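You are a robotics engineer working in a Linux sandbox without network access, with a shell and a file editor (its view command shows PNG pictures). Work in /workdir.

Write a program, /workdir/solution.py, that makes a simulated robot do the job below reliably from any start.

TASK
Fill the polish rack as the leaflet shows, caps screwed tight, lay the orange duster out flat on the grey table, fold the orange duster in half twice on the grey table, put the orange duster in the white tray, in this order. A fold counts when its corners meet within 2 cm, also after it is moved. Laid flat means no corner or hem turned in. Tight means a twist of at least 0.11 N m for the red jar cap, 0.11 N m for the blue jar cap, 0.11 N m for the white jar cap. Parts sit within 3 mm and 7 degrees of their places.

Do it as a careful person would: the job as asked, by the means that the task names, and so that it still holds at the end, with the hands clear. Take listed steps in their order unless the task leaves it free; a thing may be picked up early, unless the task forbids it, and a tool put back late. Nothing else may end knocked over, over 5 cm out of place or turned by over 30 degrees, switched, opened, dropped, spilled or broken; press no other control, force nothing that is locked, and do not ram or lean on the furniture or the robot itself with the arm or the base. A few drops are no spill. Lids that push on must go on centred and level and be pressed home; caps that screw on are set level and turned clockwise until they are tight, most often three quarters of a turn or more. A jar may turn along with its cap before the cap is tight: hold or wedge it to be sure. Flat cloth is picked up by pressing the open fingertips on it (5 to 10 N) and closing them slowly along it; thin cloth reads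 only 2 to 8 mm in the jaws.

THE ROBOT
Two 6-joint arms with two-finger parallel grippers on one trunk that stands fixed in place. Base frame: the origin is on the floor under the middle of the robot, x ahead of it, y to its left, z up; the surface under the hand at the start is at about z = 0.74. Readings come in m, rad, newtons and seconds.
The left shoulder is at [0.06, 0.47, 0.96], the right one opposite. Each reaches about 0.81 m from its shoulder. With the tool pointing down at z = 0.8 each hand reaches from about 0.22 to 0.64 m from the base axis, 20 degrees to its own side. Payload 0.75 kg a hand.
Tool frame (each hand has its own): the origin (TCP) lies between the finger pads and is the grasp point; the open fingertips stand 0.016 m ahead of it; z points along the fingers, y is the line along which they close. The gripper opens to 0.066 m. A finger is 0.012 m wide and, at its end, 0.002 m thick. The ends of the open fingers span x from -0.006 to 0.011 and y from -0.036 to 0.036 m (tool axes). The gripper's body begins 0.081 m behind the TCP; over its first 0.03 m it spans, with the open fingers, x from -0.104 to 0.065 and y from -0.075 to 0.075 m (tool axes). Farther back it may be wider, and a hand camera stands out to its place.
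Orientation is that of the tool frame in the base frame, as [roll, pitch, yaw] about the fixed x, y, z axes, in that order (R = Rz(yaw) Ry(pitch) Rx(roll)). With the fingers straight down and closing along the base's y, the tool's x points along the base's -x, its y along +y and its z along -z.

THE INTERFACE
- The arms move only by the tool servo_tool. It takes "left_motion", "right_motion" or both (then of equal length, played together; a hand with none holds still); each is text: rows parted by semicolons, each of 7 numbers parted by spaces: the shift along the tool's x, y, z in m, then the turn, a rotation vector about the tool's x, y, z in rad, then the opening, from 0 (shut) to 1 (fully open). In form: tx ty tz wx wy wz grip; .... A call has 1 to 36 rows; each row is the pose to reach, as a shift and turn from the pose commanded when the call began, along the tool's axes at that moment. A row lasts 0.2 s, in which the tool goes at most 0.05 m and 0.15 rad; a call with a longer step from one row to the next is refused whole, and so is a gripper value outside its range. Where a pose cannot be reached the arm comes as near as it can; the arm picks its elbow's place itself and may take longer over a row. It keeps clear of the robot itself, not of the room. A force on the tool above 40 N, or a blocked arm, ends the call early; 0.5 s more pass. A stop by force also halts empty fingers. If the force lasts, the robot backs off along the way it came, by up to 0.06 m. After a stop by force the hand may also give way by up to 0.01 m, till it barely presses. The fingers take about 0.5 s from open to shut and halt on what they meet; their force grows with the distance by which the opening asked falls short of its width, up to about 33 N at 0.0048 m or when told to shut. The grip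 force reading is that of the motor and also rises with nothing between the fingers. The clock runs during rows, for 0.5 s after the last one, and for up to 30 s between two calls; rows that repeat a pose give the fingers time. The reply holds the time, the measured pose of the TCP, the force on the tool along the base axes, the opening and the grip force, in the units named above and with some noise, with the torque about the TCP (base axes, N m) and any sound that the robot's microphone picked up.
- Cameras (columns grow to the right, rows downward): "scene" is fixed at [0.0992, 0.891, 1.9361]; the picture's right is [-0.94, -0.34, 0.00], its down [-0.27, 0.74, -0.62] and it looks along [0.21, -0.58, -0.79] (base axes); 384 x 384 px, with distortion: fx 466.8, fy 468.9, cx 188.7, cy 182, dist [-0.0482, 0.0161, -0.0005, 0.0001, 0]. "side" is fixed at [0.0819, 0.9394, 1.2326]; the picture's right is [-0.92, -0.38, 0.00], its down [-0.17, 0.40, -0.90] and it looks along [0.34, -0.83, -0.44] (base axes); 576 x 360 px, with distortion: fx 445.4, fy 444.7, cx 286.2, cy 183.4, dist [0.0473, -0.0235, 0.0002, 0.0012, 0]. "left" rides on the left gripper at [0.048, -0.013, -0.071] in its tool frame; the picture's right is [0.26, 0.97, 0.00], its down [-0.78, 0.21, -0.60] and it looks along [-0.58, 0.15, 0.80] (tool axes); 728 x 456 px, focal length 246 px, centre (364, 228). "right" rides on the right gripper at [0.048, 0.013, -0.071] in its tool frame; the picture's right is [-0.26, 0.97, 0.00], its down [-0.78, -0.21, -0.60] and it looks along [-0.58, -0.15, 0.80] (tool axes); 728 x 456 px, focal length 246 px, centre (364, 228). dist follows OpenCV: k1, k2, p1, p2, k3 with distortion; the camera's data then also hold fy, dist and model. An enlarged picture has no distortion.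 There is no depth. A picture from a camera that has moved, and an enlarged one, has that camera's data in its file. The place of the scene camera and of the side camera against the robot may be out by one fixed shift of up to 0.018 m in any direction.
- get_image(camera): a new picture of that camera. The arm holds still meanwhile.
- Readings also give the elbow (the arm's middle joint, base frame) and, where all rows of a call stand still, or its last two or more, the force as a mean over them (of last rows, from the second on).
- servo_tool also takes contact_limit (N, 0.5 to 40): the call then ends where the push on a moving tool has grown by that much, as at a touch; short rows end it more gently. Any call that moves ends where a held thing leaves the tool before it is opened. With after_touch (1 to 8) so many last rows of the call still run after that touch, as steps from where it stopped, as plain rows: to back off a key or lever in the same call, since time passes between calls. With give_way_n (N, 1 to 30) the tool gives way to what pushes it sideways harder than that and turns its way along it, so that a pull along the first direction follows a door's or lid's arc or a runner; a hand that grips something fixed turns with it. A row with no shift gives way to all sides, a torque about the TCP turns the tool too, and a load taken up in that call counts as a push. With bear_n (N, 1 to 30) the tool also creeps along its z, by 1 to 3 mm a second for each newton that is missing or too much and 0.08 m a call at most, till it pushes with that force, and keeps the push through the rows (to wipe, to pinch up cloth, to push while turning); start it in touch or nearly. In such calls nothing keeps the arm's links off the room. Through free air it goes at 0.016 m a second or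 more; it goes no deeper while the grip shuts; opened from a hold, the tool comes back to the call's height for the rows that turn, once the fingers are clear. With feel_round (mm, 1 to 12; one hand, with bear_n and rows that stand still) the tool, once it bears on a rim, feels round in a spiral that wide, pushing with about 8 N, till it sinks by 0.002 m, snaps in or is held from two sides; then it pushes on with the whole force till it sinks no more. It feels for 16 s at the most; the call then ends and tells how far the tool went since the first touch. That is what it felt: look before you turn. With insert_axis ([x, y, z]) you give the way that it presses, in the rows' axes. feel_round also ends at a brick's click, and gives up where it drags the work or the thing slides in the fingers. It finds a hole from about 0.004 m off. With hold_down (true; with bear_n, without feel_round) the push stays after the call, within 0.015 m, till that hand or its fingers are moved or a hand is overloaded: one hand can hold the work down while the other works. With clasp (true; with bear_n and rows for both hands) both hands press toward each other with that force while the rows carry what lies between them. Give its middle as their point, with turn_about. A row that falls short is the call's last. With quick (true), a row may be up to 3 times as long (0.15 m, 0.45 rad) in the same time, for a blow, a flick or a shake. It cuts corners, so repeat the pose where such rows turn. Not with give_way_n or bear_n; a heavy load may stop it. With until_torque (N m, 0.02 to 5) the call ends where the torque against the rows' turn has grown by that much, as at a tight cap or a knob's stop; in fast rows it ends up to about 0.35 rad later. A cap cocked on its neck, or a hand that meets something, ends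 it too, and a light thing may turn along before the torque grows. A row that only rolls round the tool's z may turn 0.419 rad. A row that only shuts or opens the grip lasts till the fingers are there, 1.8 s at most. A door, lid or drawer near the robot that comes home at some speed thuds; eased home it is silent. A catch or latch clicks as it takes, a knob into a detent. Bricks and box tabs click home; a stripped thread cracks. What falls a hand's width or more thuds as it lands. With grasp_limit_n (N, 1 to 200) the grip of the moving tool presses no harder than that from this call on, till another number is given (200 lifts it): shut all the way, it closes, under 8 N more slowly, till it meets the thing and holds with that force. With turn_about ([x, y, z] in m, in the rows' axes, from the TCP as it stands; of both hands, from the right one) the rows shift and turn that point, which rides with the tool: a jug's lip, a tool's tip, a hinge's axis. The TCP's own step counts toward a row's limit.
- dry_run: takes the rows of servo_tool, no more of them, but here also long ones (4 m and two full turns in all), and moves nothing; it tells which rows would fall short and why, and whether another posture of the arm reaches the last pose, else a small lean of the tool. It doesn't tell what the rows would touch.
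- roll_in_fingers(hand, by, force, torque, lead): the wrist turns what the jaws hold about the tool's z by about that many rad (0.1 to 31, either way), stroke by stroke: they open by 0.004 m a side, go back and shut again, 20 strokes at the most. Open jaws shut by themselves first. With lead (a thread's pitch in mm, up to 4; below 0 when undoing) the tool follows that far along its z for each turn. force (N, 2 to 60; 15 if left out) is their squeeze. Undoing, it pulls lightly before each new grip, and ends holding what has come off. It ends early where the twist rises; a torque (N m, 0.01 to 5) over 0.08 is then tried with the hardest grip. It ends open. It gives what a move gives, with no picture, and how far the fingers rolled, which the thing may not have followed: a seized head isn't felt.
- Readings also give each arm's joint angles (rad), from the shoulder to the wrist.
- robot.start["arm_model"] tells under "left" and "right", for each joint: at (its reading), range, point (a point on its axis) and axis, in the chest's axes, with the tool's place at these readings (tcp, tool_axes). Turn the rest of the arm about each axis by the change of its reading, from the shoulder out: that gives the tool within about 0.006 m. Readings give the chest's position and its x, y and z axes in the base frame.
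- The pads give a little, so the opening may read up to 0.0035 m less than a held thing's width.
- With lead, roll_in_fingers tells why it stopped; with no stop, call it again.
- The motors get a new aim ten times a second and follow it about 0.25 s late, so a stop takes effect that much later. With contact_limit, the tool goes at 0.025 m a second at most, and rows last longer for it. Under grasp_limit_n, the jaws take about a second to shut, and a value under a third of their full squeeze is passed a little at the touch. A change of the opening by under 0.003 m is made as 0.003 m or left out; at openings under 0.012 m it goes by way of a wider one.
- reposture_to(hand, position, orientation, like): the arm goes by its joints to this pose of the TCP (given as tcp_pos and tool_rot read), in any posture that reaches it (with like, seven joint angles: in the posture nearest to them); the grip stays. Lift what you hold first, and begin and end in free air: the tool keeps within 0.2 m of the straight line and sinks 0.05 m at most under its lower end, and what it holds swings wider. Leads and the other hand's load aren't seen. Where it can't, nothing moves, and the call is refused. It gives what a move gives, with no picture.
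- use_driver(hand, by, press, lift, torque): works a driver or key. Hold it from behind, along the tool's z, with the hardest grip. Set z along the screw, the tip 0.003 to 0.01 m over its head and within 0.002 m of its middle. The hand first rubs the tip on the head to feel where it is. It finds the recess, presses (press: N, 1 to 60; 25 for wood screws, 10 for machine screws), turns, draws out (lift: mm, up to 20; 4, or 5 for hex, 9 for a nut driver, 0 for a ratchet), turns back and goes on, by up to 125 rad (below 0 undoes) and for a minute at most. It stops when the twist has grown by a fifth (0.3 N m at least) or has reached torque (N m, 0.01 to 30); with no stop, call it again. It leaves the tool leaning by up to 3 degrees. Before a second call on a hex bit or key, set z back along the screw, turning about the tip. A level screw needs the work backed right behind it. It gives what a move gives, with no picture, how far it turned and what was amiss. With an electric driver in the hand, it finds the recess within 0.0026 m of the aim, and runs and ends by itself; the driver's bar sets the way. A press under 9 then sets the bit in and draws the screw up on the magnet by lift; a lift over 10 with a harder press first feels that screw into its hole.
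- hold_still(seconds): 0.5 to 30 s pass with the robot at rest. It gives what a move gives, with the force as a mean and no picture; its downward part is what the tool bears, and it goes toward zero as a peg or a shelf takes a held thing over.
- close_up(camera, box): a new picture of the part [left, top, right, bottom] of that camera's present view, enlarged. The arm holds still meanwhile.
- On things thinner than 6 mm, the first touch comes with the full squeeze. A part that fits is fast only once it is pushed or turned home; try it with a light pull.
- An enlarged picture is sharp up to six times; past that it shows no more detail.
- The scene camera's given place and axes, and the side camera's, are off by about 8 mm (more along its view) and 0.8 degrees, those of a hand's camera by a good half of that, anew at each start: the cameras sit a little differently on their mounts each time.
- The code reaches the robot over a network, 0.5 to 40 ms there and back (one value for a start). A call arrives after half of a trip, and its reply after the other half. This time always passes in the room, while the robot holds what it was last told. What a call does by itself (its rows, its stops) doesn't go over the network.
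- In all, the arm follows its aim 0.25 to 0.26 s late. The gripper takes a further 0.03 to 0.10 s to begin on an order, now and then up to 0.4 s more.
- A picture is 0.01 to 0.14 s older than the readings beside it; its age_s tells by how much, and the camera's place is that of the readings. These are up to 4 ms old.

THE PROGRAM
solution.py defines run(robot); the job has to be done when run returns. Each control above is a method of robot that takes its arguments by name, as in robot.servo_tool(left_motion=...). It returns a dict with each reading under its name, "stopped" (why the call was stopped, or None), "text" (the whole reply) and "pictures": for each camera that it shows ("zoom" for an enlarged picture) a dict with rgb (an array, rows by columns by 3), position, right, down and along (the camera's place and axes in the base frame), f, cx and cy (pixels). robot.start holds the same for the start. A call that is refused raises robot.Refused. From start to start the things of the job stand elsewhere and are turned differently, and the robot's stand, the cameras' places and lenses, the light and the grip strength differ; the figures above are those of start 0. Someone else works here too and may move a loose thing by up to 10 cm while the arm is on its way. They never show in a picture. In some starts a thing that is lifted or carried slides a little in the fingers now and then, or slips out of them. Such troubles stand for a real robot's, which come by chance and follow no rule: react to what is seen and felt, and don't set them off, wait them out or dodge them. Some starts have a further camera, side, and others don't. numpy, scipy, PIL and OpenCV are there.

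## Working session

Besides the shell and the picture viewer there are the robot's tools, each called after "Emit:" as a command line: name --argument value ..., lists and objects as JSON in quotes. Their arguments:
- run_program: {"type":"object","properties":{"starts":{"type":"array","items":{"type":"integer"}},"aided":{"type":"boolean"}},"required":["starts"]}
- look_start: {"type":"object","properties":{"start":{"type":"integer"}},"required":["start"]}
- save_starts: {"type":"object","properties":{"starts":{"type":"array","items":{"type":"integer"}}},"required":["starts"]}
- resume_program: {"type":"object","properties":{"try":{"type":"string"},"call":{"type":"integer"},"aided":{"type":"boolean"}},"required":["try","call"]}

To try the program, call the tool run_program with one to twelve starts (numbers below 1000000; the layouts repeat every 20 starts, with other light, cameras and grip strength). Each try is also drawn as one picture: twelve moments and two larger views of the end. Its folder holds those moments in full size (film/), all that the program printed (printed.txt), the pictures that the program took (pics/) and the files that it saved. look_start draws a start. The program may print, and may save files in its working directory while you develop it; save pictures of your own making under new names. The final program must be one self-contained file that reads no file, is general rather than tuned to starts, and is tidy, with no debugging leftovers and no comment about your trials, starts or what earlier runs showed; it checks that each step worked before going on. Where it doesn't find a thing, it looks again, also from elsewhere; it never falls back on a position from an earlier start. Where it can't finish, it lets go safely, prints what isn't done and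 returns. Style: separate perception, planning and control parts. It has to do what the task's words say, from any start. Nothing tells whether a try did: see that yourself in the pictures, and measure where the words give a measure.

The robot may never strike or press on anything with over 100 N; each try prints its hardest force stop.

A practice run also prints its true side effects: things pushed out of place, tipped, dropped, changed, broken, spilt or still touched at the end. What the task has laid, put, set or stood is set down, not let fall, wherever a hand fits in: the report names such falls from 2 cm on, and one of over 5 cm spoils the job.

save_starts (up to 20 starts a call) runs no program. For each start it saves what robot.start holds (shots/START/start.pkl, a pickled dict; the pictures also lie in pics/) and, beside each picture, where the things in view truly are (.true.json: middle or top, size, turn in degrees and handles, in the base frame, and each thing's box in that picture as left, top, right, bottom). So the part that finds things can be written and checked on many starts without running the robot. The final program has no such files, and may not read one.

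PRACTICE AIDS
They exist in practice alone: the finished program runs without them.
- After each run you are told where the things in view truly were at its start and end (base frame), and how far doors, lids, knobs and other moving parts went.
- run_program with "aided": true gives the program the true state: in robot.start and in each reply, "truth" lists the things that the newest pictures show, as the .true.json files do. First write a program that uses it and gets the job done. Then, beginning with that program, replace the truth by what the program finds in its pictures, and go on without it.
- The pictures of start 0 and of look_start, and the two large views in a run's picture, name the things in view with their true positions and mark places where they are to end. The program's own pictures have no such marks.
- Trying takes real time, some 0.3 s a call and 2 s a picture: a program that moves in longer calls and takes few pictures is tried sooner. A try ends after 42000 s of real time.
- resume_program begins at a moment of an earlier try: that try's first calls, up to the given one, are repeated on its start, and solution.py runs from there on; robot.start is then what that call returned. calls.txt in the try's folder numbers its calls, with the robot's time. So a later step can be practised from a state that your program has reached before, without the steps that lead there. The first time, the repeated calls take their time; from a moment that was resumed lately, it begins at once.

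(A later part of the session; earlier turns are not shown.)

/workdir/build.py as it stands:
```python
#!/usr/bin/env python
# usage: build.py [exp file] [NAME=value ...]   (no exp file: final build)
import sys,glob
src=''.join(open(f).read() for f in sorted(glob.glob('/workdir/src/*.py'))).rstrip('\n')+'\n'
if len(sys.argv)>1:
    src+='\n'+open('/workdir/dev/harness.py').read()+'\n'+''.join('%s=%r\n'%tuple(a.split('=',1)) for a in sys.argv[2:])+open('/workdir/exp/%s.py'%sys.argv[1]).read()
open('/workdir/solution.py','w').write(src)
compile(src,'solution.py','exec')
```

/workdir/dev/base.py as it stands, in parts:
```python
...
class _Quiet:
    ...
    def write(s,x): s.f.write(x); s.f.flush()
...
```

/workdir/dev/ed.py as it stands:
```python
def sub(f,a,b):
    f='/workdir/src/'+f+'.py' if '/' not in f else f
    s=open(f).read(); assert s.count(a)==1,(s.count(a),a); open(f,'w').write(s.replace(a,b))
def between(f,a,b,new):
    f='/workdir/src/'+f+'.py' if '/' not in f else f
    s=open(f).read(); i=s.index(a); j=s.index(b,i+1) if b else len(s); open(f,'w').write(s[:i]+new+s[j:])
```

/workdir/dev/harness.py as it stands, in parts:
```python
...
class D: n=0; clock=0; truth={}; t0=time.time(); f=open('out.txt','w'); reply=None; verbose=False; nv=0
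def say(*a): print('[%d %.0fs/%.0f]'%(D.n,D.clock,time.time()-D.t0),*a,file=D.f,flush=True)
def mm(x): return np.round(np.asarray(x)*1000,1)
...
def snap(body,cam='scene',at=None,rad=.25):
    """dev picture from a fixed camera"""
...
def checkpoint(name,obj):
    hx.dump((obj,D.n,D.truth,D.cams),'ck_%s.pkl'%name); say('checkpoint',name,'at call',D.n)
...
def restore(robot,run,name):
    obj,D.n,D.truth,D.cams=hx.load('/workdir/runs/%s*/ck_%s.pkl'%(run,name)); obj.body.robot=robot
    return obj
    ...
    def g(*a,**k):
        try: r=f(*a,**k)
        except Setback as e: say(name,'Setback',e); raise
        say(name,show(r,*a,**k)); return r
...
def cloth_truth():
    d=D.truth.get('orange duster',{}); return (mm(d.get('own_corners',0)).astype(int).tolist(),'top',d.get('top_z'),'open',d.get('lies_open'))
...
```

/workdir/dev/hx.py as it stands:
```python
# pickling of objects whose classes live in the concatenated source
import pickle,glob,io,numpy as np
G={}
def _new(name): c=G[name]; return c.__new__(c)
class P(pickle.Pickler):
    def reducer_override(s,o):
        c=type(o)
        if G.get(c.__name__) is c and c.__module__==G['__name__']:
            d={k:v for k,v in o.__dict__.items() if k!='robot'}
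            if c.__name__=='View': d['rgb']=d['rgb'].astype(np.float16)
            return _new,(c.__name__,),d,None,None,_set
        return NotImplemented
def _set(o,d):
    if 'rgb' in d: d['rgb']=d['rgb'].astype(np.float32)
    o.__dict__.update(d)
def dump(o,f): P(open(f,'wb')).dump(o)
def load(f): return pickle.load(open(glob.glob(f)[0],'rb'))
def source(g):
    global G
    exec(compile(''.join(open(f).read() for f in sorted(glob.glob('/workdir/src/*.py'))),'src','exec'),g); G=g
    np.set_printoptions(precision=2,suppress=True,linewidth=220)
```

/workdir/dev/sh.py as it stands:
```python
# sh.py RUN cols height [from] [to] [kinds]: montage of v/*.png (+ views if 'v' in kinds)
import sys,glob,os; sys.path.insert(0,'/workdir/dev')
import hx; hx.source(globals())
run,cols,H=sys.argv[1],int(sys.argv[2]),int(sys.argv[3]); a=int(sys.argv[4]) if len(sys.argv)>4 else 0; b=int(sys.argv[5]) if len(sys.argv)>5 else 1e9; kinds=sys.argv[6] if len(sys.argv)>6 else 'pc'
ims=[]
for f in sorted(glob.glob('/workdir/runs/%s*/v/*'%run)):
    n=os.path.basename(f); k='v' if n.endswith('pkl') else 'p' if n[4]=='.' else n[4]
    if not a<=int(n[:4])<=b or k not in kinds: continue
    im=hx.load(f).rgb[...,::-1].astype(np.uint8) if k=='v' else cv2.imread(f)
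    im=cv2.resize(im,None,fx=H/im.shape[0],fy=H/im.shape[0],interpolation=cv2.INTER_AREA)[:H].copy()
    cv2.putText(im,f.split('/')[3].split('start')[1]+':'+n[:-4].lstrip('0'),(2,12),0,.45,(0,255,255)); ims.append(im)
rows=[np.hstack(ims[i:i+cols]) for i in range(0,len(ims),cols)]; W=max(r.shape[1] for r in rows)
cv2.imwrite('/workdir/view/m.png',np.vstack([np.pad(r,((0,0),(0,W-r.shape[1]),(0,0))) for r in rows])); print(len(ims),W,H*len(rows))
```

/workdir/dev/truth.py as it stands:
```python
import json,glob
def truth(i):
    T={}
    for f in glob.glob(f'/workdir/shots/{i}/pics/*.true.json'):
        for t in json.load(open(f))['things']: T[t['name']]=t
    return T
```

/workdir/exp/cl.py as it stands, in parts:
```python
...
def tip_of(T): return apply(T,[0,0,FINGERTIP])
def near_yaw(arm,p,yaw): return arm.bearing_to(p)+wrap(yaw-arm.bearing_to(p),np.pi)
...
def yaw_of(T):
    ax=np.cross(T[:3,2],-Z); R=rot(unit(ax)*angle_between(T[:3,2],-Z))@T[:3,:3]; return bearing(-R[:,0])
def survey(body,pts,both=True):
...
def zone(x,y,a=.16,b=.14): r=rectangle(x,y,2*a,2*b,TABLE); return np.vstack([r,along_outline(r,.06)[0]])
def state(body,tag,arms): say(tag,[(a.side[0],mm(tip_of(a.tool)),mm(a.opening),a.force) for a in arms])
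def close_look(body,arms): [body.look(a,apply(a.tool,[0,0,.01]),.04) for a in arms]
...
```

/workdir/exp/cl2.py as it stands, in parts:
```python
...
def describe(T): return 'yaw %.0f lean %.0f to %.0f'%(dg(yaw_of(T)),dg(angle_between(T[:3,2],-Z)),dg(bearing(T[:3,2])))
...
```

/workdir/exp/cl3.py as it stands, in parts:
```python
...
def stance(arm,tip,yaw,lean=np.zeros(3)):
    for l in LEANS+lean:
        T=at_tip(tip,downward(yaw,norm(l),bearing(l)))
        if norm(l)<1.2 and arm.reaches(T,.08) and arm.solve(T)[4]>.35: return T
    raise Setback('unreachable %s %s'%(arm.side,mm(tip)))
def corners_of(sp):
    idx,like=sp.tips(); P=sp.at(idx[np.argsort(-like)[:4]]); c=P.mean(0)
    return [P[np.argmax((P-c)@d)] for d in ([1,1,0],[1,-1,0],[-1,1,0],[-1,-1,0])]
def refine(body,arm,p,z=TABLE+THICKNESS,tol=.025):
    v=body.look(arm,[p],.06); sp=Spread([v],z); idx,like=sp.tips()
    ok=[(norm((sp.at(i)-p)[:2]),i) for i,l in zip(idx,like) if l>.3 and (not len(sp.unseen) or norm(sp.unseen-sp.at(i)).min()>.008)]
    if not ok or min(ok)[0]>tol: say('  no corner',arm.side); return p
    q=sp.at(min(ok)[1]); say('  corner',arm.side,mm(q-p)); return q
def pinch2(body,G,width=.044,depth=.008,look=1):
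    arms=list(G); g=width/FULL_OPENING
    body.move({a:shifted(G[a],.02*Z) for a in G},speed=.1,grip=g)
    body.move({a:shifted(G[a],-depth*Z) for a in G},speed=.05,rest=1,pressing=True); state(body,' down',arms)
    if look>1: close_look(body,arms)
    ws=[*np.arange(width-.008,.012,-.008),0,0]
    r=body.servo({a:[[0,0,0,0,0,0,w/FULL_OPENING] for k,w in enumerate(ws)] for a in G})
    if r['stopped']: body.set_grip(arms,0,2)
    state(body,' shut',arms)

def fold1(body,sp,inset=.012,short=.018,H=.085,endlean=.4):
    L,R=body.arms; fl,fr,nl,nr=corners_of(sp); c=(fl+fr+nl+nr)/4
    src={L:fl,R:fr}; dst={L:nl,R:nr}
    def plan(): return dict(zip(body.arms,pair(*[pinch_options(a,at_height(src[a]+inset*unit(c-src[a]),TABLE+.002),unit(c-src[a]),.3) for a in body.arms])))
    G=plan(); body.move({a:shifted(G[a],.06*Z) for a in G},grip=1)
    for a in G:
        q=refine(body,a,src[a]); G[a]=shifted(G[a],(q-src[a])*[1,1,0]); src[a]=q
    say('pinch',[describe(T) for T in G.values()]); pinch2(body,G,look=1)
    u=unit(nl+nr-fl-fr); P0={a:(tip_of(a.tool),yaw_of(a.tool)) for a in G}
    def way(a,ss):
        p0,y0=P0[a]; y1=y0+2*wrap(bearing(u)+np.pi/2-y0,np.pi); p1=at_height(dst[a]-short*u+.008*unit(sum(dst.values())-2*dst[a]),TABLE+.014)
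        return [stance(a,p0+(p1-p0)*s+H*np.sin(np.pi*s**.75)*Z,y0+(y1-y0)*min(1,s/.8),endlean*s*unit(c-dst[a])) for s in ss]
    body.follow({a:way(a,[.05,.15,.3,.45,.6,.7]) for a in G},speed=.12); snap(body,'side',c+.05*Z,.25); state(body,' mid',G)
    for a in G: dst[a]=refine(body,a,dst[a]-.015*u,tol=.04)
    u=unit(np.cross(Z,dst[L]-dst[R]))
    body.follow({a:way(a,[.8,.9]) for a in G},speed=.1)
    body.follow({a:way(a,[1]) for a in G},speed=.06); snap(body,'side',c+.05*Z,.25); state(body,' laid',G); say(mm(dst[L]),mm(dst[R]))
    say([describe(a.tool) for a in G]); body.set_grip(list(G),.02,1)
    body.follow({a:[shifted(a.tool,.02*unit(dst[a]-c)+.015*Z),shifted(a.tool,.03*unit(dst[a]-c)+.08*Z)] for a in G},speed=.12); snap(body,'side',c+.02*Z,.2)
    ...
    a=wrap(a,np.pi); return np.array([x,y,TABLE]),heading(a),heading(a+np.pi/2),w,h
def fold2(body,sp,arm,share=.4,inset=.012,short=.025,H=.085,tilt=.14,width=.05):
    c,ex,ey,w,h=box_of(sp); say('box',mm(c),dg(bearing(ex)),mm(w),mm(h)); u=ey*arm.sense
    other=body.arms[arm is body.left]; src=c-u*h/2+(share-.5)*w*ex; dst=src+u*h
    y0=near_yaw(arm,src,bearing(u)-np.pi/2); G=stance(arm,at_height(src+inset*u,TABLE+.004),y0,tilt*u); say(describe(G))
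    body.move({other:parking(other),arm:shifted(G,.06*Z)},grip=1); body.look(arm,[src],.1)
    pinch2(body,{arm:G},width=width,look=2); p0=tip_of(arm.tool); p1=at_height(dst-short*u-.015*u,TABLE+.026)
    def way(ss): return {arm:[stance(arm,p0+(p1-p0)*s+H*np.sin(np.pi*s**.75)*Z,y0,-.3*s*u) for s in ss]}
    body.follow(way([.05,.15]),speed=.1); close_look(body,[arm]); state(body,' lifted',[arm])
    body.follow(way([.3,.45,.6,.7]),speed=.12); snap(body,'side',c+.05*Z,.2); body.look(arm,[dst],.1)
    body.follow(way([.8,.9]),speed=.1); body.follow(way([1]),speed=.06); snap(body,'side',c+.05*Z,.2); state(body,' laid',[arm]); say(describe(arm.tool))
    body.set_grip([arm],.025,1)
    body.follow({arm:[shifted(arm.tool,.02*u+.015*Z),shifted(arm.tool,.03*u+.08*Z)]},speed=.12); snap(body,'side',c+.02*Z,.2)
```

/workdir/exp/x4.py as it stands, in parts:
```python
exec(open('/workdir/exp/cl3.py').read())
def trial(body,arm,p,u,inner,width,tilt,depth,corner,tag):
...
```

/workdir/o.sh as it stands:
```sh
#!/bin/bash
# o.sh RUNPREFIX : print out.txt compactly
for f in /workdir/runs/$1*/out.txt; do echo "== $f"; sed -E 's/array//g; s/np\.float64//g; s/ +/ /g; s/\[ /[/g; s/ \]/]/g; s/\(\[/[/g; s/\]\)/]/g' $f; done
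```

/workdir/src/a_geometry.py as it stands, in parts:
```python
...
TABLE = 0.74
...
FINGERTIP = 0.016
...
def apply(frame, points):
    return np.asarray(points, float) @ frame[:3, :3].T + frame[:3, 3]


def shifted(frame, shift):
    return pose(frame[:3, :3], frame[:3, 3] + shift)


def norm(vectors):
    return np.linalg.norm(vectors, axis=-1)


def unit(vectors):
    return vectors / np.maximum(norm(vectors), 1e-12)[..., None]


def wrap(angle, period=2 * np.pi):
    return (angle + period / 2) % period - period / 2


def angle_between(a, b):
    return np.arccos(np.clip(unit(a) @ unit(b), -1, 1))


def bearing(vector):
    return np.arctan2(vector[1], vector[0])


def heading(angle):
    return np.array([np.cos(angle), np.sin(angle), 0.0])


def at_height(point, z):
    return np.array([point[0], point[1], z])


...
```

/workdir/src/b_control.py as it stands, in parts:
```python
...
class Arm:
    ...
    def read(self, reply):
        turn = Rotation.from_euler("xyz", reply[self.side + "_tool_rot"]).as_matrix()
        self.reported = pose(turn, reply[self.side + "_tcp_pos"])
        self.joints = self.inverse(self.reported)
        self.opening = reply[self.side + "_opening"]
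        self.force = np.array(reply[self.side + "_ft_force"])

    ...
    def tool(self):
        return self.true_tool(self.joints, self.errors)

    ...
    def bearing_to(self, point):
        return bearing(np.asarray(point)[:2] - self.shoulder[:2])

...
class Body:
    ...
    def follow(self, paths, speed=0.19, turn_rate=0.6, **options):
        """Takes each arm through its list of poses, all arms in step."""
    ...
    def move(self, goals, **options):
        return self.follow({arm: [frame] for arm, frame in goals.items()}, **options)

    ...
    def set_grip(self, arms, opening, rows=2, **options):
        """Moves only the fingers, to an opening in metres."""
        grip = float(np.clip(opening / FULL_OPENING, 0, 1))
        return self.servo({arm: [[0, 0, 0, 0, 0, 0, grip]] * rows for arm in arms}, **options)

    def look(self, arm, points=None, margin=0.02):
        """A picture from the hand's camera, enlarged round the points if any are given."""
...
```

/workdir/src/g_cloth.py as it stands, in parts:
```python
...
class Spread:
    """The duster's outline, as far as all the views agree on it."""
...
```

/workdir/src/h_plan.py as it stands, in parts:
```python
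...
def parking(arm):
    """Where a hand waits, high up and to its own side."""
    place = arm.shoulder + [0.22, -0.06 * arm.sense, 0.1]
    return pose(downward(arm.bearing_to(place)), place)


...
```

Emit:
resume_program --try "020_start7" --call 107 --aided true

```text
start 7: the program ran to its end; ended at 277 s after 45 calls; force stops 0; side effects: none; picture: runs/021_start7/film.png
truly, at the start (base frame, m): coarse compound jar middle [0.485, 0.348, 0.773], turned -90.0 degrees; fine compound jar middle [0.485, 0.286, 0.773], turned -90.0 degrees; finish compound jar middle [0.492, 0.459, 0.771], turned 99.0 degrees; rough sanding block middle [0.45, 0.193, 0.774], turned -90.0 degrees; smooth sanding block middle [0.45, 0.239, 0.774], turned -90.0 degrees; red jar cap middle [0.415, 0.286, 0.753], turned 90.0 degrees; blue jar cap middle [0.406, 0.444, 0.753], turned -120.0 degrees; white jar cap middle [0.43, 0.389, 0.753], turned -86.0 degrees; orange duster middle [0.408, -0.352, 0.764], its own corners [[0.422, -0.334, 0.747], [0.479, -0.415, 0.75], [0.459, -0.319, 0.789], [0.319, -0.239, 0.782]], 32% lying open; grey table top [0.648, -0.005, 0.74], turned -90.0 degrees; linen tray top [0.708, -0.382, 0.744], turned -71.0 degrees; blue dish middle [0.435, -0.36, 0.755], turned -92.0 degrees; hard rubber board middle [0.51, 0.305, 0.743], turned -90.0 degrees
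truly, at the end (base frame, m): coarse compound jar middle [0.485, 0.348, 0.773], turned -90.0 degrees; fine compound jar middle [0.485, 0.286, 0.773], turned -90.0 degrees; finish compound jar middle [0.492, 0.459, 0.771], turned 99.0 degrees; rough sanding block middle [0.45, 0.193, 0.774], turned -90.0 degrees; smooth sanding block middle [0.45, 0.239, 0.774], turned -90.0 degrees; red jar cap middle [0.415, 0.286, 0.753], turned 90.0 degrees; blue jar cap middle [0.406, 0.444, 0.753], turned -120.0 degrees; white jar cap middle [0.43, 0.389, 0.753], turned -86.0 degrees; orange duster middle [0.408, -0.022, 0.746], its own corners [[0.355, 0.12, 0.747], [0.336, -0.149, 0.752], [0.339, -0.154, 0.758], [0.358, 0.121, 0.755]], 52% lying open; grey table top [0.648, -0.005, 0.74], turned -90.0 degrees; linen tray top [0.708, -0.382, 0.744], turned -71.0 degrees; hard rubber board middle [0.51, 0.305, 0.743], turned -90.0 degrees; beech polish rack middle [0.58, 0.305, 0.759], turned -90.0 degrees; blue dish middle [0.435, -0.36, 0.755], turned -92.0 degrees
```

```bash
cd /workdir && ./o.sh 021 | cut -c1-300 && python dev/sh.py 021 6 190 98 200 pcv
```

```text
== /workdir/runs/021_start7/out.txt
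[109 224s/70] corner right [0.8 0.7 0.]
[109 224s/70] TRIAL corner 0.032 0.044 0.08 0.008 yaw 130 lean 5 to 40 [0.8 0.7 0.]
[111 227s/74] down [('r', [347. , -149.9, 742.4], (43.7), [-3.1, -2.2, 12.9])]
[113 228s/82] shut [('r', [350. , -147.4, 744.], (6.8), [0.2, -0.3, 14.8])]
[114 230s/89] lifted [('r', [352.5, -144.6, 771.3], (5.3), [-0.2, -1.6, -4.4])]
[120 239s/102] corner left [-6.5 -7.2 0.]
[120 239s/102] TRIAL corner 0.022 0.034 0.12 0.008 yaw 40 lean 7 to -50 [-6.5 -7.2 0.]
[122 242s/106] down [('l', [360.3, 93.3, 741.3], (33.8), [-1.1, 2.1, 11.4])]
[124 244s/112] shut [('l', [362.9, 89.8, 742.8], (5.0), [0.6, -0.5, 12.3])]
[125 245s/117] lifted [('l', [364.2, 86.7, 766.9], (4.0), [-0.5, 0.6, -5.])]
[131 252s/126] TRIAL edge 0.018 0.03 0.08 0.008 yaw -5 lean 5 to 85 [-0.4 2.3 2.]
[133 254s/130] down [('r', [405.3, -160.5, 743.6], (29.8), [0. , 0.5, 11.4])]
[135 256s/139] call servo_tool {} stopped in row 2 (right hand): the held thing left the tool; the commanded pose is now the measured one []
[136 260s/154] shut [('r', [406.2, -157.6, 747.4], (2.5), [0.7, 2.6, 6.8])]
[137 262s/158] lifted [('r', [410.4, -147.4, 786.5], (2.5), [-0.3, -0.3, -5.2])]
[143 268s/169] TRIAL edge 0.024 0.034 0.3 0.008 yaw -5 lean 17 to -95 [0.4 -0.4 2.]
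[145 271s/173] down [('l', [429.5, 90.9, 744.], (33.5), [-0.1, 2.2, 18.6])]
[147 272s/180] shut [('l', [432.1, 90.9, 742.8], (8.7), [1.2, 1.4, 13.9])]
[148 274s/186] lifted [('l', [426.6, 81.9, 771.5], (4.7), [1.9, -0.8, -5.])]
12 1818 380
```

View /workdir/view/m.png

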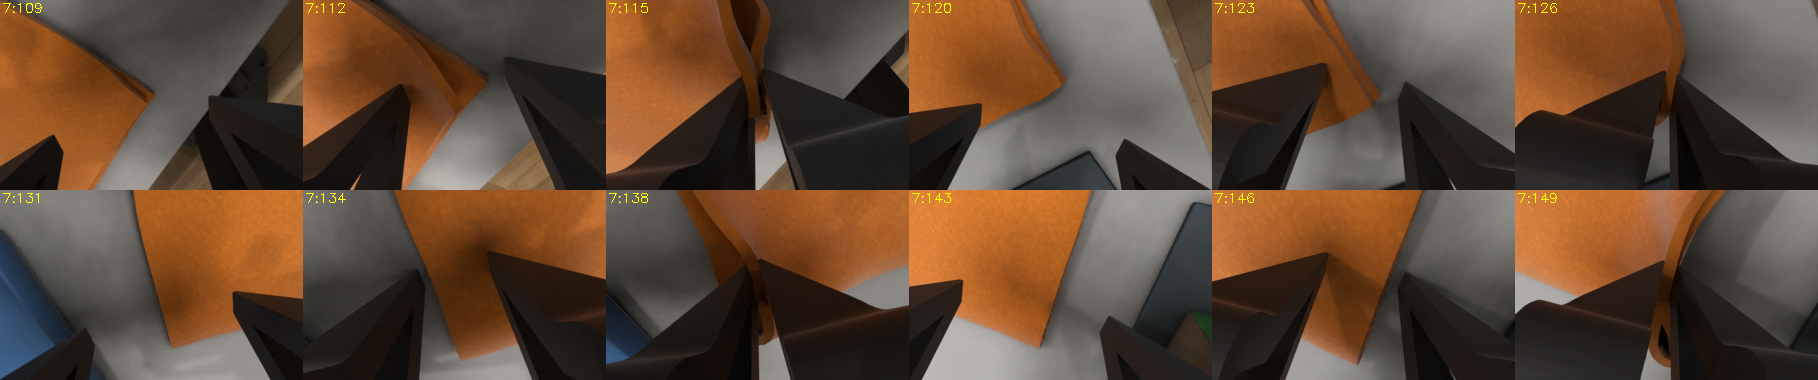

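```bash
cd /workdir
python - <<'EOF'
s=open('/workdir/exp/cl3.py').read(); s=s[:s.index('def fold2')]+'''
def edge_at(body,arm,p,u):
    sp=Spread([body.look(arm,[p],.06)],TABLE+.006); P=sp.outline; P=P[np.abs(np.cross(P-p,u)[:,2])<.006]; return P[np.argmin(norm(P-p))]
def withdraw(body,arms,aways):
    W={}
    for a,d in zip(arms,aways):
        p=tip_of(a.tool); l=unit(a.tool[:3,2]*[1,1,0])*angle_between(a.tool[:3,2],-Z)
        W[a]=[stance(a,p+.02*d+.015*Z,yaw_of(a.tool),l),stance(a,p+.03*d+.08*Z,yaw_of(a.tool),l)]
    body.follow(W,speed=.12)
def fold2(body,sp,arm,along=.04,short=.022,H=.085,endz=.022):
    fl,fr,nl,nr=corners_of(sp); c=(fl+fr+nl+nr)/4
    (sn,sf),(dn,df)=((nr,fr),(nl,fl)) if arm is body.right else ((nl,fl),(nr,fr))
    u=unit(dn-sn); e=unit(np.cross(u,Z)); e*=np.sign(e@(sf-sn)); other=body.arms[arm is body.left]
    if along: src,d,inner,width,tilt=sn+along*unit(sf-sn),u,.025,.036,.28
    else: src,d,inner,width,tilt=sn,unit(u+e),.032,.044,.1
    y0=near_yaw(arm,src,bearing(d)-np.pi/2)
    if not along: y0=arm.bearing_to(dn)+wrap(bearing(u)-np.pi/2-arm.bearing_to(dn),np.pi); y0+=wrap(bearing(d)-bearing(u))
    G=stance(arm,at_height(src+(inner-width/2)*d,TABLE+.004),y0,tilt*d); say(describe(G))
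    body.move({other:parking(other),arm:shifted(G,.06*Z)},grip=1)
    q=edge_at(body,arm,src,d) if along else refine(body,arm,src); G=shifted(G,(q-src)*[1,1,0])
    pinch2(body,{arm:G},width=width); p0=tip_of(arm.tool)
    def way(ss):
        e1=unit(df-dn); u1=np.cross(e1,Z); u1*=np.sign(u1@u); y1=y0+2*wrap(bearing(u)-np.pi/2-y0,np.pi)+wrap(bearing(u1)-bearing(u))
        p1=at_height(dn+(along or .008)*e1-short*u1,TABLE+endz)
        return {arm:[stance(arm,p0+(p1-p0)*s+H*np.sin(np.pi*s**.75)*Z,y0+(y1-y0)*min(1,s/.8),tilt*d*(1-s)-.3*s*u) for s in ss]}
    body.follow(way([.05,.15]),speed=.1); close_look(body,[arm]); state(body,' lifted',[arm])
    body.follow(way([.3,.45,.6]),speed=.12); snap(body,'side',c+.05*Z,.2)
    dn,df=[refine(body,arm,p,TABLE+.008,.04) for p in (dn,df)]
    body.follow(way([.7,.8,.9]),speed=.1); body.follow(way([1]),speed=.06); snap(body,'side',c+.05*Z,.2); state(body,' laid',[arm]); say(describe(arm.tool),mm(dn),mm(df))
    body.set_grip([arm],.025,1); withdraw(body,[arm],[u]); snap(body,'side',c+.02*Z,.2)
'''
open('/workdir/exp/cl3.py','w').write(s)
EOF
cat > exp/x3.py <<'EOF'
exec(open('/workdir/exp/cl3.py').read())
def run(robot):
    b=restore(robot,'020_start7','f1'); body=b.body; y=-.03; xn=.35
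    exec(DO)
    b.sp=sp=survey(body,zone(.41,y,.08)); checkpoint('f2',b)
EOF
./build.py x3 "DO=fold2(body,b.sp,body.right)"
```

```text
(no output)
```

Emit:
resume_program --try "020_start7" --call 107 --aided true

```text
start 7: the program ran to its end; ended at 242 s after 22 calls; force stops 1, the hardest at 52 N; side effects: none; picture: runs/022_start7/film.png
truly, at the start (base frame, m): coarse compound jar middle [0.485, 0.348, 0.773], turned -90.0 degrees; fine compound jar middle [0.485, 0.286, 0.773], turned -90.0 degrees; finish compound jar middle [0.492, 0.459, 0.771], turned 99.0 degrees; rough sanding block middle [0.45, 0.193, 0.774], turned -90.0 degrees; smooth sanding block middle [0.45, 0.239, 0.774], turned -90.0 degrees; red jar cap middle [0.415, 0.286, 0.753], turned 90.0 degrees; blue jar cap middle [0.406, 0.444, 0.753], turned -120.0 degrees; white jar cap middle [0.43, 0.389, 0.753], turned -86.0 degrees; orange duster middle [0.408, -0.352, 0.764], its own corners [[0.422, -0.334, 0.747], [0.479, -0.415, 0.75], [0.459, -0.319, 0.789], [0.319, -0.239, 0.782]], 32% lying open; grey table top [0.648, -0.005, 0.74], turned -90.0 degrees; linen tray top [0.708, -0.382, 0.744], turned -71.0 degrees; blue dish middle [0.435, -0.36, 0.755], turned -92.0 degrees; hard rubber board middle [0.51, 0.305, 0.743], turned -90.0 degrees
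truly, at the end (base frame, m): coarse compound jar middle [0.485, 0.348, 0.773], turned -90.0 degrees; fine compound jar middle [0.485, 0.286, 0.773], turned -90.0 degrees; finish compound jar middle [0.492, 0.459, 0.771], turned 99.0 degrees; rough sanding block middle [0.45, 0.193, 0.774], turned -90.0 degrees; smooth sanding block middle [0.45, 0.239, 0.774], turned -90.0 degrees; red jar cap middle [0.415, 0.286, 0.753], turned 90.0 degrees; blue jar cap middle [0.406, 0.444, 0.753], turned -120.0 degrees; white jar cap middle [0.43, 0.389, 0.753], turned -86.0 degrees; orange duster middle [0.423, 0.045, 0.752], its own corners [[0.371, 0.132, 0.743], [0.376, 0.107, 0.767], [0.383, 0.123, 0.756], [0.374, 0.131, 0.75]], 28% lying open; grey table top [0.648, -0.005, 0.74], turned -90.0 degrees; linen tray top [0.708, -0.382, 0.744], turned -71.0 degrees; hard rubber board middle [0.51, 0.305, 0.743], turned -90.0 degrees; beech polish rack middle [0.58, 0.305, 0.759], turned -90.0 degrees; blue dish middle [0.435, -0.36, 0.755], turned -92.0 degrees
```

```bash
cd /workdir && ./build.py x3 "DO=fold2(body,b.sp,body.right,along=0)"
```

```text
(no output)
```

Emit:
resume_program --try "020_start7" --call 107 --aided true

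```text
start 7: the program ran to its end; ended at 252 s after 21 calls; force stops 0; side effects: none; picture: runs/023_start7/film.png
truly, at the start (base frame, m): coarse compound jar middle [0.485, 0.348, 0.773], turned -90.0 degrees; fine compound jar middle [0.485, 0.286, 0.773], turned -90.0 degrees; finish compound jar middle [0.492, 0.459, 0.771], turned 99.0 degrees; rough sanding block middle [0.45, 0.193, 0.774], turned -90.0 degrees; smooth sanding block middle [0.45, 0.239, 0.774], turned -90.0 degrees; red jar cap middle [0.415, 0.286, 0.753], turned 90.0 degrees; blue jar cap middle [0.406, 0.444, 0.753], turned -120.0 degrees; white jar cap middle [0.43, 0.389, 0.753], turned -86.0 degrees; orange duster middle [0.408, -0.352, 0.764], its own corners [[0.422, -0.334, 0.747], [0.479, -0.415, 0.75], [0.459, -0.319, 0.789], [0.319, -0.239, 0.782]], 32% lying open; grey table top [0.648, -0.005, 0.74], turned -90.0 degrees; linen tray top [0.708, -0.382, 0.744], turned -71.0 degrees; blue dish middle [0.435, -0.36, 0.755], turned -92.0 degrees; hard rubber board middle [0.51, 0.305, 0.743], turned -90.0 degrees
truly, at the end (base frame, m): coarse compound jar middle [0.485, 0.348, 0.773], turned -90.0 degrees; fine compound jar middle [0.485, 0.286, 0.773], turned -90.0 degrees; finish compound jar middle [0.492, 0.459, 0.771], turned 99.0 degrees; rough sanding block middle [0.45, 0.193, 0.774], turned -90.0 degrees; smooth sanding block middle [0.45, 0.239, 0.774], turned -90.0 degrees; red jar cap middle [0.415, 0.286, 0.753], turned 90.0 degrees; blue jar cap middle [0.406, 0.444, 0.753], turned -120.0 degrees; white jar cap middle [0.43, 0.389, 0.753], turned -86.0 degrees; orange duster middle [0.409, 0.054, 0.752], its own corners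 [[0.391, 0.15, 0.743], [0.384, 0.123, 0.766], [0.374, 0.142, 0.754], [0.393, 0.148, 0.75]], 29% lying open; grey table top [0.648, -0.005, 0.74], turned -90.0 degrees; linen tray top [0.708, -0.382, 0.744], turned -71.0 degrees; hard rubber board middle [0.51, 0.305, 0.743], turned -90.0 degrees; beech polish rack middle [0.58, 0.305, 0.759], turned -90.0 degrees; blue dish middle [0.435, -0.36, 0.755], turned -92.0 degrees
```

```bash
cd /workdir && ./o.sh '02[23]' | cut -c1-300 && python dev/sh.py '02[23]' 4 250 98 200 pc
```

```text
== /workdir/runs/022_start7/out.txt
[107 0s/0] yaw -6 lean 16 to 84
[111 224s/6] down [('r', [375.8, -157.5, 745.5], (37.2), [-8.7, -10.9, 29.5])]
[112 225s/8] call servo_tool {} stopped in row 1 (right hand): the force on the tool passed its limit at 52 N (the readings are from after the stop); the commanded pose is now the measured one []
[113 226s/11] shut [('r', [377.1, -157.7, 747.], (6.5), [0.7, -0.3, 6.7])]
[115 228s/17] lifted [('r', [379.3, -122.6, 816.], (4.7), [-3. , -4.6, -2.2])]
[118 230s/24] no corner right
[119 230s/25] corner right [-3. 1.7 4.]
[122 233s/35] laid [('r', [403.6, 78.5, 762.1], (4.7), [9.3, 14.1, 1.2])]
[122 233s/35] yaw -6 lean 19 to 48 [362.8 105.6 744.] [491.2 93. 748.]
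[129 242s/48] survey 2 area 0.28 unseen 0 [(478, -37, (0.92)), (499, 95, (0.62)), (368, 124, (1.0)), (338, -13, (0.97))] 
 truth [[371, 132, 743], [376, 107, 767], [383, 123, 756], [374, 131, 750]], 'top', 0.774, 'open', 0.28)
[129 242s/48] checkpoint f2 at call 129
== /workdir/runs/023_start7/out.txt
[107 0s/0] yaw -51 lean 6 to 39
[109 222s/3] corner right [0.6 4.2 0.]
[111 224s/6] down [('r', [345.7, -146.2, 742.2], (43.7), [-4.2, -4.7, 14.5])]
[112 231s/33] shut [('r', [350.7, -142.5, 744.3], (6.5), [1.1, 0.1, 12.7])]
[114 233s/39] lifted [('r', [346.2, -113.3, 796.2], (4.3), [-3.4, -5.3, -0.6])]
[117 235s/50] corner right [13.5 18.8 4.]
[118 235s/51] no corner right
[121 238s/63] laid [('r', [377.8, 101. , 763.], (4.3), [8.5, 16.2, -1.7])]
[121 238s/63] yaw 30 lean 23 to 42 [376.3 124.4 748.] [494.2 91.2 744.]
[128 252s/88] survey 2 area 0.28 unseen 0 [(433, -41, (0.66)), (503, 74, (0.95)), (368, 136, (0.22)), (315, 23, (0.95))] 
 truth [[391, 150, 743], [384, 123, 766], [374, 142, 754], [393, 148, 750]], 'top', 0.773, 'open', 0.29)
[128 252s/88] checkpoint f2 at call 128
8 1513 500
```

View /workdir/view/m.png

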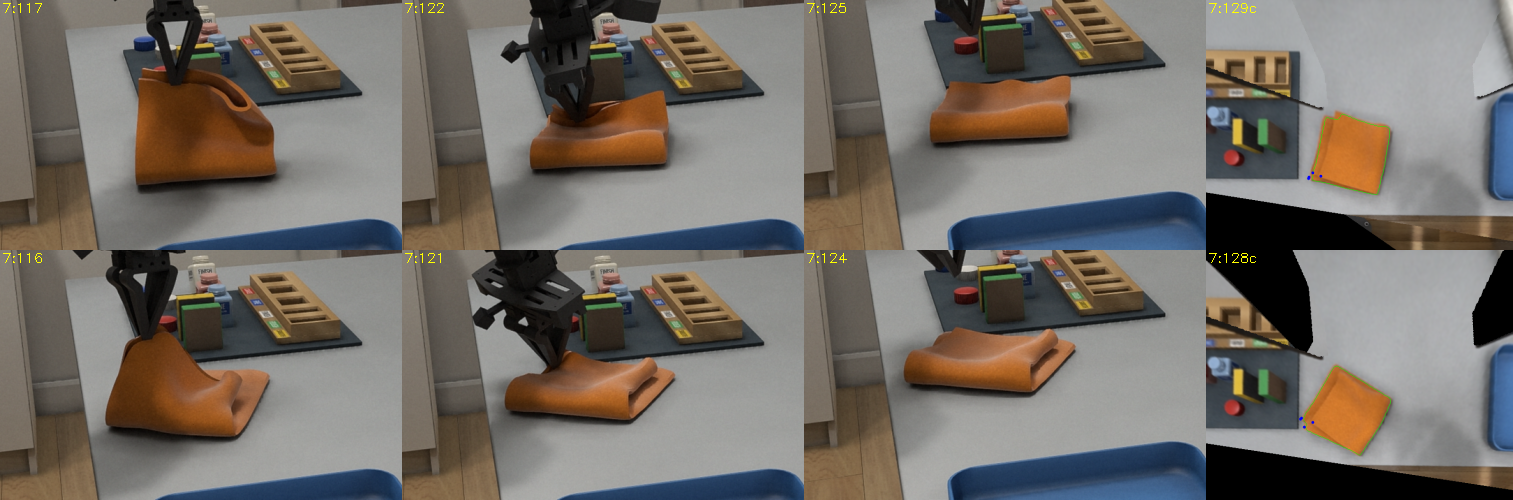

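```bash
cd /workdir
python - <<'EOF'
import sys; sys.path.insert(0,'dev')
from truth import truth
import numpy as np
for i in range(20):
    T=truth(i); g=lambda n:T.get(n,{}); 
    d=g('blue dish'); m=g('hard rubber board'); t=g('grey table'); w=g('white tray') or g('linen tray')
    def pos(x): return x.get('middle') or x.get('top')
    def turn(x): return [v for k,v in x.items() if 'turn' in k][0]
    try:
        a=np.radians(turn(d)+90); dl=pos(d)[1]+.12*np.cos(a)+.105*abs(np.sin(a)); mr=pos(m)[1]-.145
        print(i,pos(t)[:2],'dish',pos(d)[:2],turn(d),'gap %.3f..%.3f = %.3f'%(dl,mr,mr-dl),'tray',pos(w)[:2],turn(w))
    except Exception as e: print(i,e,list(T))
EOF
python - <<'EOF'
import sys; sys.path.insert(0,'/workdir/dev')
from ed import *
f='exp/cl3.py'
sub(f,'''    body.move({a:shifted(G[a],.02*Z) for a in G},speed=.1,grip=g)
    body.move({a:shifted(G[a],-depth*Z) for a in G},speed=.05,rest=1,pressing=True); state(body,' down',arms)''','''    G={a:shifted(T,(TABLE-min(apply(T,[0,s*width/2,FINGERTIP])[2] for s in (-1,1)))*Z) for a,T in G.items()}
    body.move({a:shifted(G[a],.03*Z) for a in G},speed=.1,grip=g)
    body.move({a:shifted(G[a],.012*Z) for a in G},speed=.08)
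    body.move({a:shifted(G[a],-depth*Z) for a in G},speed=.05,rest=1,pressing=True); state(body,' down',arms)''')
sub(f,'depth=.008,look=1','depth=.006,look=1')
sub(f,'pinch2(body,{arm:G},width=width); p0','pinch2(body,{arm:G},width=width,depth=.004); p0')
sub(f,"return {arm:[stance(arm,p0+(p1-p0)*s+H*np.sin(np.pi*s**.75)*Z,y0+(y1-y0)*min(1,s/.8),tilt","return {arm:[stance(arm,p0+(p1-p0)*s+H*(2*np.sqrt(s*(1-s)) if s>.5 else np.sin(np.pi*s))*Z,y0+(y1-y0)*min(1,s/.8),tilt")
sub(f,'along=.04,short=.022,H=.085,endz=.022','along=.045,short=.018,H=.1,endz=.02')
sub(f,'way([.7,.8,.9]),speed=.1); body','way([.7,.8,.9,.96]),speed=.1); body.look(arm,[dn,df],.03); body')
sub(f,"def fold1(body,sp,inset=.012,","def fold1(body,sp,side=0,inset=.012,")
sub(f,"-short*u+.008*unit(","-short*u+side*np.cross(u,Z)+.008*unit(")
open(f,'a').write('''
def to_tray(body,sp,tray,tyaw,tilt=.55,width=.06,inset=.016):
    L,arm=body.arms; fl,fr,nl,nr=corners_of(sp); c=(fl+fr+nl+nr)/4; p=(nr+fr)/2; u=unit(np.cross(Z,fr-nr))
    y0=near_yaw(arm,p,bearing(u)-np.pi/2); G=stance(arm,at_height(p+inset*u,TABLE+.02),y0,tilt*u); say(describe(G))
    body.move({L:parking(L),arm:shifted(G,.07*Z)},grip=1); body.look(arm,[p],.08)
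    pinch2(body,{arm:G},width=width,depth=.001,look=2); p0=tip_of(arm.tool); snap(body,'side',c+.02*Z,.2)
    body.follow({arm:[stance(arm,p0+.03*Z+.005*u,y0,tilt*u),stance(arm,p0+.09*Z+.03*u,y0,.3*u),stance(arm,p0+.17*Z+.06*u,y0,.1*u)]},speed=.1); state(body,' lifted',[arm]); snap(body,'side',c+.08*Z,.2)
    v=heading(tyaw); y1=y0+wrap(tyaw-bearing(u))
    def at(d,h,l): return stance(arm,at_height(tray+d*v,TABLE+h),y1,l*v)
    body.move({arm:at(.04,.2,.1)},speed=.15,rest=2); snap(body,'scene',tray+.08*Z,.25)
    body.follow({arm:[at(.04,.135,.1),at(.015,.11,.2),at(-.02,.07,.3),at(-.05,.04,.35),at(-.06,.028,.35)]},speed=.08); state(body,' laid',[arm]); say(describe(arm.tool)); body.look(arm,[tray],.1); snap(body,'side',tray,.2)
    body.set_grip([arm],.035,1); p=tip_of(arm.tool)
    body.follow({arm:[stance(arm,p-.012*v+.03*Z,y1,.3*v),stance(arm,p-.02*v+.12*Z,y1,.3*v)]},speed=.1); body.set_grip([arm],1,1); body.look(arm,[tray],.1); say(cloth_truth()); snap(body,'side',tray,.2)
''')
EOF
cat > exp/x3.py <<'EOF'
exec(open('/workdir/exp/cl3.py').read())
def run(robot):
    b=restore(robot,'020_start7','f1'); body=b.body; y=-.03; xn=.35
    fold2(body,b.sp,body.right)
    b.sp=sp=survey(body,zone(.41,y,.08)); checkpoint('f2',b)
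    to_tray(body,sp,np.array([.708,-.382,TABLE]),np.radians(19))
EOF
./build.py x3
```

```text
0 list index out of range ['coarse compound jar', 'fine compound jar', 'finish compound jar', 'rough sanding block', 'smooth sanding block', 'red jar cap', 'blue jar cap', 'white jar cap', 'orange duster', 'grey table', 'linen tray', 'hard rubber board', 'blue dish', 'beech polish rack']
1 list index out of range ['coarse compound jar', 'fine compound jar', 'finish compound jar', 'rough sanding block', 'smooth sanding block', 'red jar cap', 'blue jar cap', 'white jar cap', 'orange duster', 'grey table', 'linen tray', 'hard rubber board', 'beech polish rack', 'blue dish', 'white tray']
2 list index out of range ['coarse compound jar', 'fine compound jar', 'finish compound jar', 'rough sanding block', 'smooth sanding block', 'red jar cap', 'blue jar cap', 'white jar cap', 'orange duster', 'grey table', 'linen tray', 'blue dish', 'hard rubber board', 'beech polish rack']
3 list index out of range ['coarse compound jar', 'fine compound jar', 'finish compound jar', 'rough sanding block', 'smooth sanding block', 'red jar cap', 'blue jar cap', 'white jar cap', 'orange duster', 'grey table', 'linen tray', 'blue dish']
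4 list index out of range ['coarse compound jar', 'fine compound jar', 'finish compound jar', 'rough sanding block', 'smooth sanding block', 'red jar cap', 'blue jar cap', 'white jar cap', 'orange duster', 'grey table', 'linen tray', 'blue dish', 'white tray', 'hard rubber board', 'beech polish rack']
5 list index out of range ['coarse compound jar', 'fine compound jar', 'finish compound jar', 'rough sanding block', 'smooth sanding block', 'red jar cap', 'blue jar cap', 'white jar cap', 'orange duster', 'grey table', 'linen tray', 'hard rubber board', 'beech polish rack', 'blue dish']
6 list index out of range ['coarse compound jar', 'fine compound jar', 'finish compound jar', 'rough sanding block', 'smooth sanding block', 'red jar cap', 'blue jar cap', 'white jar cap', 'orange duster', 'grey table', 'linen tray', 'blue dish', 'hard rubber board', 'beech polish rack']
7 list index out of range ['coarse compound jar', 'fine compound jar', 'finish compound jar', 'rough sanding block', 'smooth sanding block', 'red jar cap', 'blue jar cap', 'white jar cap', 'orange duster', 'grey table', 'linen tray', 'blue dish', 'hard rubber board']
8 list index out of range ['coarse compound jar', 'fine compound jar', 'finish compound jar', 'rough sanding block', 'smooth sanding block', 'red jar cap', 'blue jar cap', 'white jar cap', 'orange duster', 'grey table', 'linen tray', 'hard rubber board', 'beech polish rack', 'blue dish']
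9 list index out of range ['coarse compound jar', 'fine compound jar', 'finish compound jar', 'rough sanding block', 'smooth sanding block', 'red jar cap', 'blue jar cap', 'white jar cap', 'orange duster', 'grey table', 'linen tray', 'hard rubber board', 'blue dish', 'beech polish rack']
10 list index out of range ['coarse compound jar', 'fine compound jar', 'finish compound jar', 'rough sanding block', 'smooth sanding block', 'red jar cap', 'blue jar cap', 'white jar cap', 'orange duster', 'grey table', 'linen tray', 'hard rubber board', 'beech polish rack', 'blue dish']
11 list index out of range ['coarse compound jar', 'fine compound jar', 'finish compound jar', 'rough sanding block', 'smooth sanding block', 'red jar cap', 'blue jar cap', 'white jar cap', 'orange duster', 'grey table', 'linen tray', 'blue dish', 'hard rubber board', 'beech polish rack']
12 list index out of range ['coarse compound jar', 'fine compound jar', 'finish compound jar', 'rough sanding block', 'smooth sanding block', 'red jar cap', 'blue jar cap', 'white jar cap', 'orange duster', 'grey table', 'linen tray', 'hard rubber board', 'beech polish rack', 'blue dish']
13 list index out of range ['coarse compound jar', 'fine compound jar', 'finish compound jar', 'rough sanding block', 'smooth sanding block', 'red jar cap', 'blue jar cap', 'white jar cap', 'orange duster', 'grey table', 'linen tray', 'hard rubber board', 'beech polish rack', 'blue dish']
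14 list index out of range ['coarse compound jar', 'fine compound jar', 'finish compound jar', 'rough sanding block', 'smooth sanding block', 'red jar cap', 'blue jar cap', 'white jar cap', 'orange duster', 'grey table', 'linen tray', 'blue dish', 'hard rubber board', 'beech polish rack']
15 list index out of range ['coarse compound jar', 'fine compound jar', 'finish compound jar', 'rough sanding block', 'smooth sanding block', 'red jar cap', 'blue jar cap', 'white jar cap', 'orange duster', 'grey table', 'linen tray', 'blue dish', 'hard rubber board', 'beech polish rack', 'white tray']
16 list index out of range ['coarse compound jar', 'fine compound jar', 'finish compound jar', 'rough sanding block', 'smooth sanding block', 'red jar cap', 'blue jar cap', 'white jar cap', 'orange duster', 'grey table', 'linen tray', 'blue dish', 'hard rubber board', 'beech polish rack', 'white tray']
17 list index out of range ['coarse compound jar', 'fine compound jar', 'finish compound jar', 'rough sanding block', 'smooth sanding block', 'red jar cap', 'blue jar cap', 'white jar cap', 'orange duster', 'grey table', 'linen tray', 'hard rubber board', 'beech polish rack', 'blue dish']
18 list index out of range ['coarse compound jar', 'fine compound jar', 'finish compound jar', 'rough sanding block', 'smooth sanding block', 'red jar cap', 'blue jar cap', 'white jar cap', 'orange duster', 'grey table', 'linen tray', 'hard rubber board', 'beech polish rack', 'blue dish']
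19 list index out of range ['coarse compound jar', 'fine compound jar', 'finish compound jar', 'rough sanding block', 'smooth sanding block', 'red jar cap', 'blue jar cap', 'white jar cap', 'orange duster', 'grey table', 'linen tray', 'blue dish', 'hard rubber board', 'beech polish rack', 'white tray']
```

Emit:
resume_program --try "020_start7" --call 107 --aided true

```text
start 7: the program ran to its end; ended at 272 s after 43 calls; force stops 0; side effects: none; picture: runs/024_start7/film.png
truly, at the start (base frame, m): coarse compound jar middle [0.485, 0.348, 0.773], turned -90.0 degrees; fine compound jar middle [0.485, 0.286, 0.773], turned -90.0 degrees; finish compound jar middle [0.492, 0.459, 0.771], turned 99.0 degrees; rough sanding block middle [0.45, 0.193, 0.774], turned -90.0 degrees; smooth sanding block middle [0.45, 0.239, 0.774], turned -90.0 degrees; red jar cap middle [0.415, 0.286, 0.753], turned 90.0 degrees; blue jar cap middle [0.406, 0.444, 0.753], turned -120.0 degrees; white jar cap middle [0.43, 0.389, 0.753], turned -86.0 degrees; orange duster middle [0.408, -0.352, 0.764], its own corners [[0.422, -0.334, 0.747], [0.479, -0.415, 0.75], [0.459, -0.319, 0.789], [0.319, -0.239, 0.782]], 32% lying open; grey table top [0.648, -0.005, 0.74], turned -90.0 degrees; linen tray top [0.708, -0.382, 0.744], turned -71.0 degrees; blue dish middle [0.435, -0.36, 0.755], turned -92.0 degrees; hard rubber board middle [0.51, 0.305, 0.743], turned -90.0 degrees
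truly, at the end (base frame, m): coarse compound jar middle [0.485, 0.348, 0.773], turned -90.0 degrees; fine compound jar middle [0.485, 0.286, 0.773], turned -90.0 degrees; finish compound jar middle [0.492, 0.459, 0.771], turned 99.0 degrees; rough sanding block middle [0.45, 0.193, 0.774], turned -90.0 degrees; smooth sanding block middle [0.45, 0.239, 0.774], turned -90.0 degrees; red jar cap middle [0.415, 0.286, 0.753], turned 90.0 degrees; blue jar cap middle [0.406, 0.444, 0.753], turned -120.0 degrees; white jar cap middle [0.43, 0.389, 0.753], turned -86.0 degrees; orange duster middle [0.703, -0.377, 0.758], its own corners [[0.743, -0.306, 0.747], [0.744, -0.299, 0.769], [0.768, -0.303, 0.758], [0.752, -0.301, 0.752]], 27% lying open; grey table top [0.648, -0.005, 0.74], turned -90.0 degrees; linen tray top [0.708, -0.382, 0.744], turned -71.0 degrees; white tray middle [0.708, -0.382, 0.752], turned -71.0 degrees; blue dish middle [0.435, -0.36, 0.755], turned -92.0 degrees
```

```bash
cd /workdir && ./o.sh 024 | cut -c1-300 && python dev/sh.py 024 5 210 117 200 pv
```

```text
== /workdir/runs/024_start7/out.txt
[107 0s/0] yaw -6 lean 16 to 84
[112 225s/7] down [('r', [380.9, -158.9, 745.4], (36.9), [-13.4, -12. , 17.6])]
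[113 227s/13] shut [('r', [387.7, -156.5, 745.4], (7.4), [-1.8, -4.2, 11.4])]
[115 229s/19] lifted [('r', [383.3, -124.7, 785.3], (4.3), [-1.5, -2.6, -2.7])]
[118 231s/28] no corner right
[119 231s/29] corner right [-5.3 5.1 4.]
[123 235s/43] laid [('r', [408.1, 86. , 760.3], (4.3), [6.1, 9.3, 5.7])]
[123 235s/43] yaw -4 lean 23 to 41 [362.8 105.6 744.] [488.8 96.4 748.]
[130 244s/56] survey 2 area 0.29 unseen 0 [(492, -27, (0.71)), (508, 99, (0.75)), (380, 128, (0.51)), (349, -21, (0.97))] 
 truth [[367, 106, 743], [371, 116, 765], [384, 134, 749], [369, 106, 749]], 'top', 0.777, 'open', 0.28)
[130 244s/56] checkpoint f2 at call 130
[130 244s/56] yaw -2 lean 32 to 88
[135 252s/62] down [('r', [421.3, -8.8, 756.4], (60.1), [-1.6, -2.1, 8.3])]
[137 254s/71] shut [('r', [421.3, -9.5, 753.6], (11.2), [2.8, 1.9, 4.4])]
[139 258s/83] lifted [('r', [423.7, 48.2, 924.6], (10.9), [-11.2, -14.5, -3.9])]
[143 267s/113] laid [('r', [651.1, -399.6, 759.8], (10.5), [13.3, 0.8, 0.])]
[143 267s/113] yaw -71 lean 20 to 20
[149 272s/122] [[743, -306, 747], [744, -299, 769], [768, -303, 758], [752, -301, 752]], 'top', 0.785, 'open', 0.27)
17 1681 840
```

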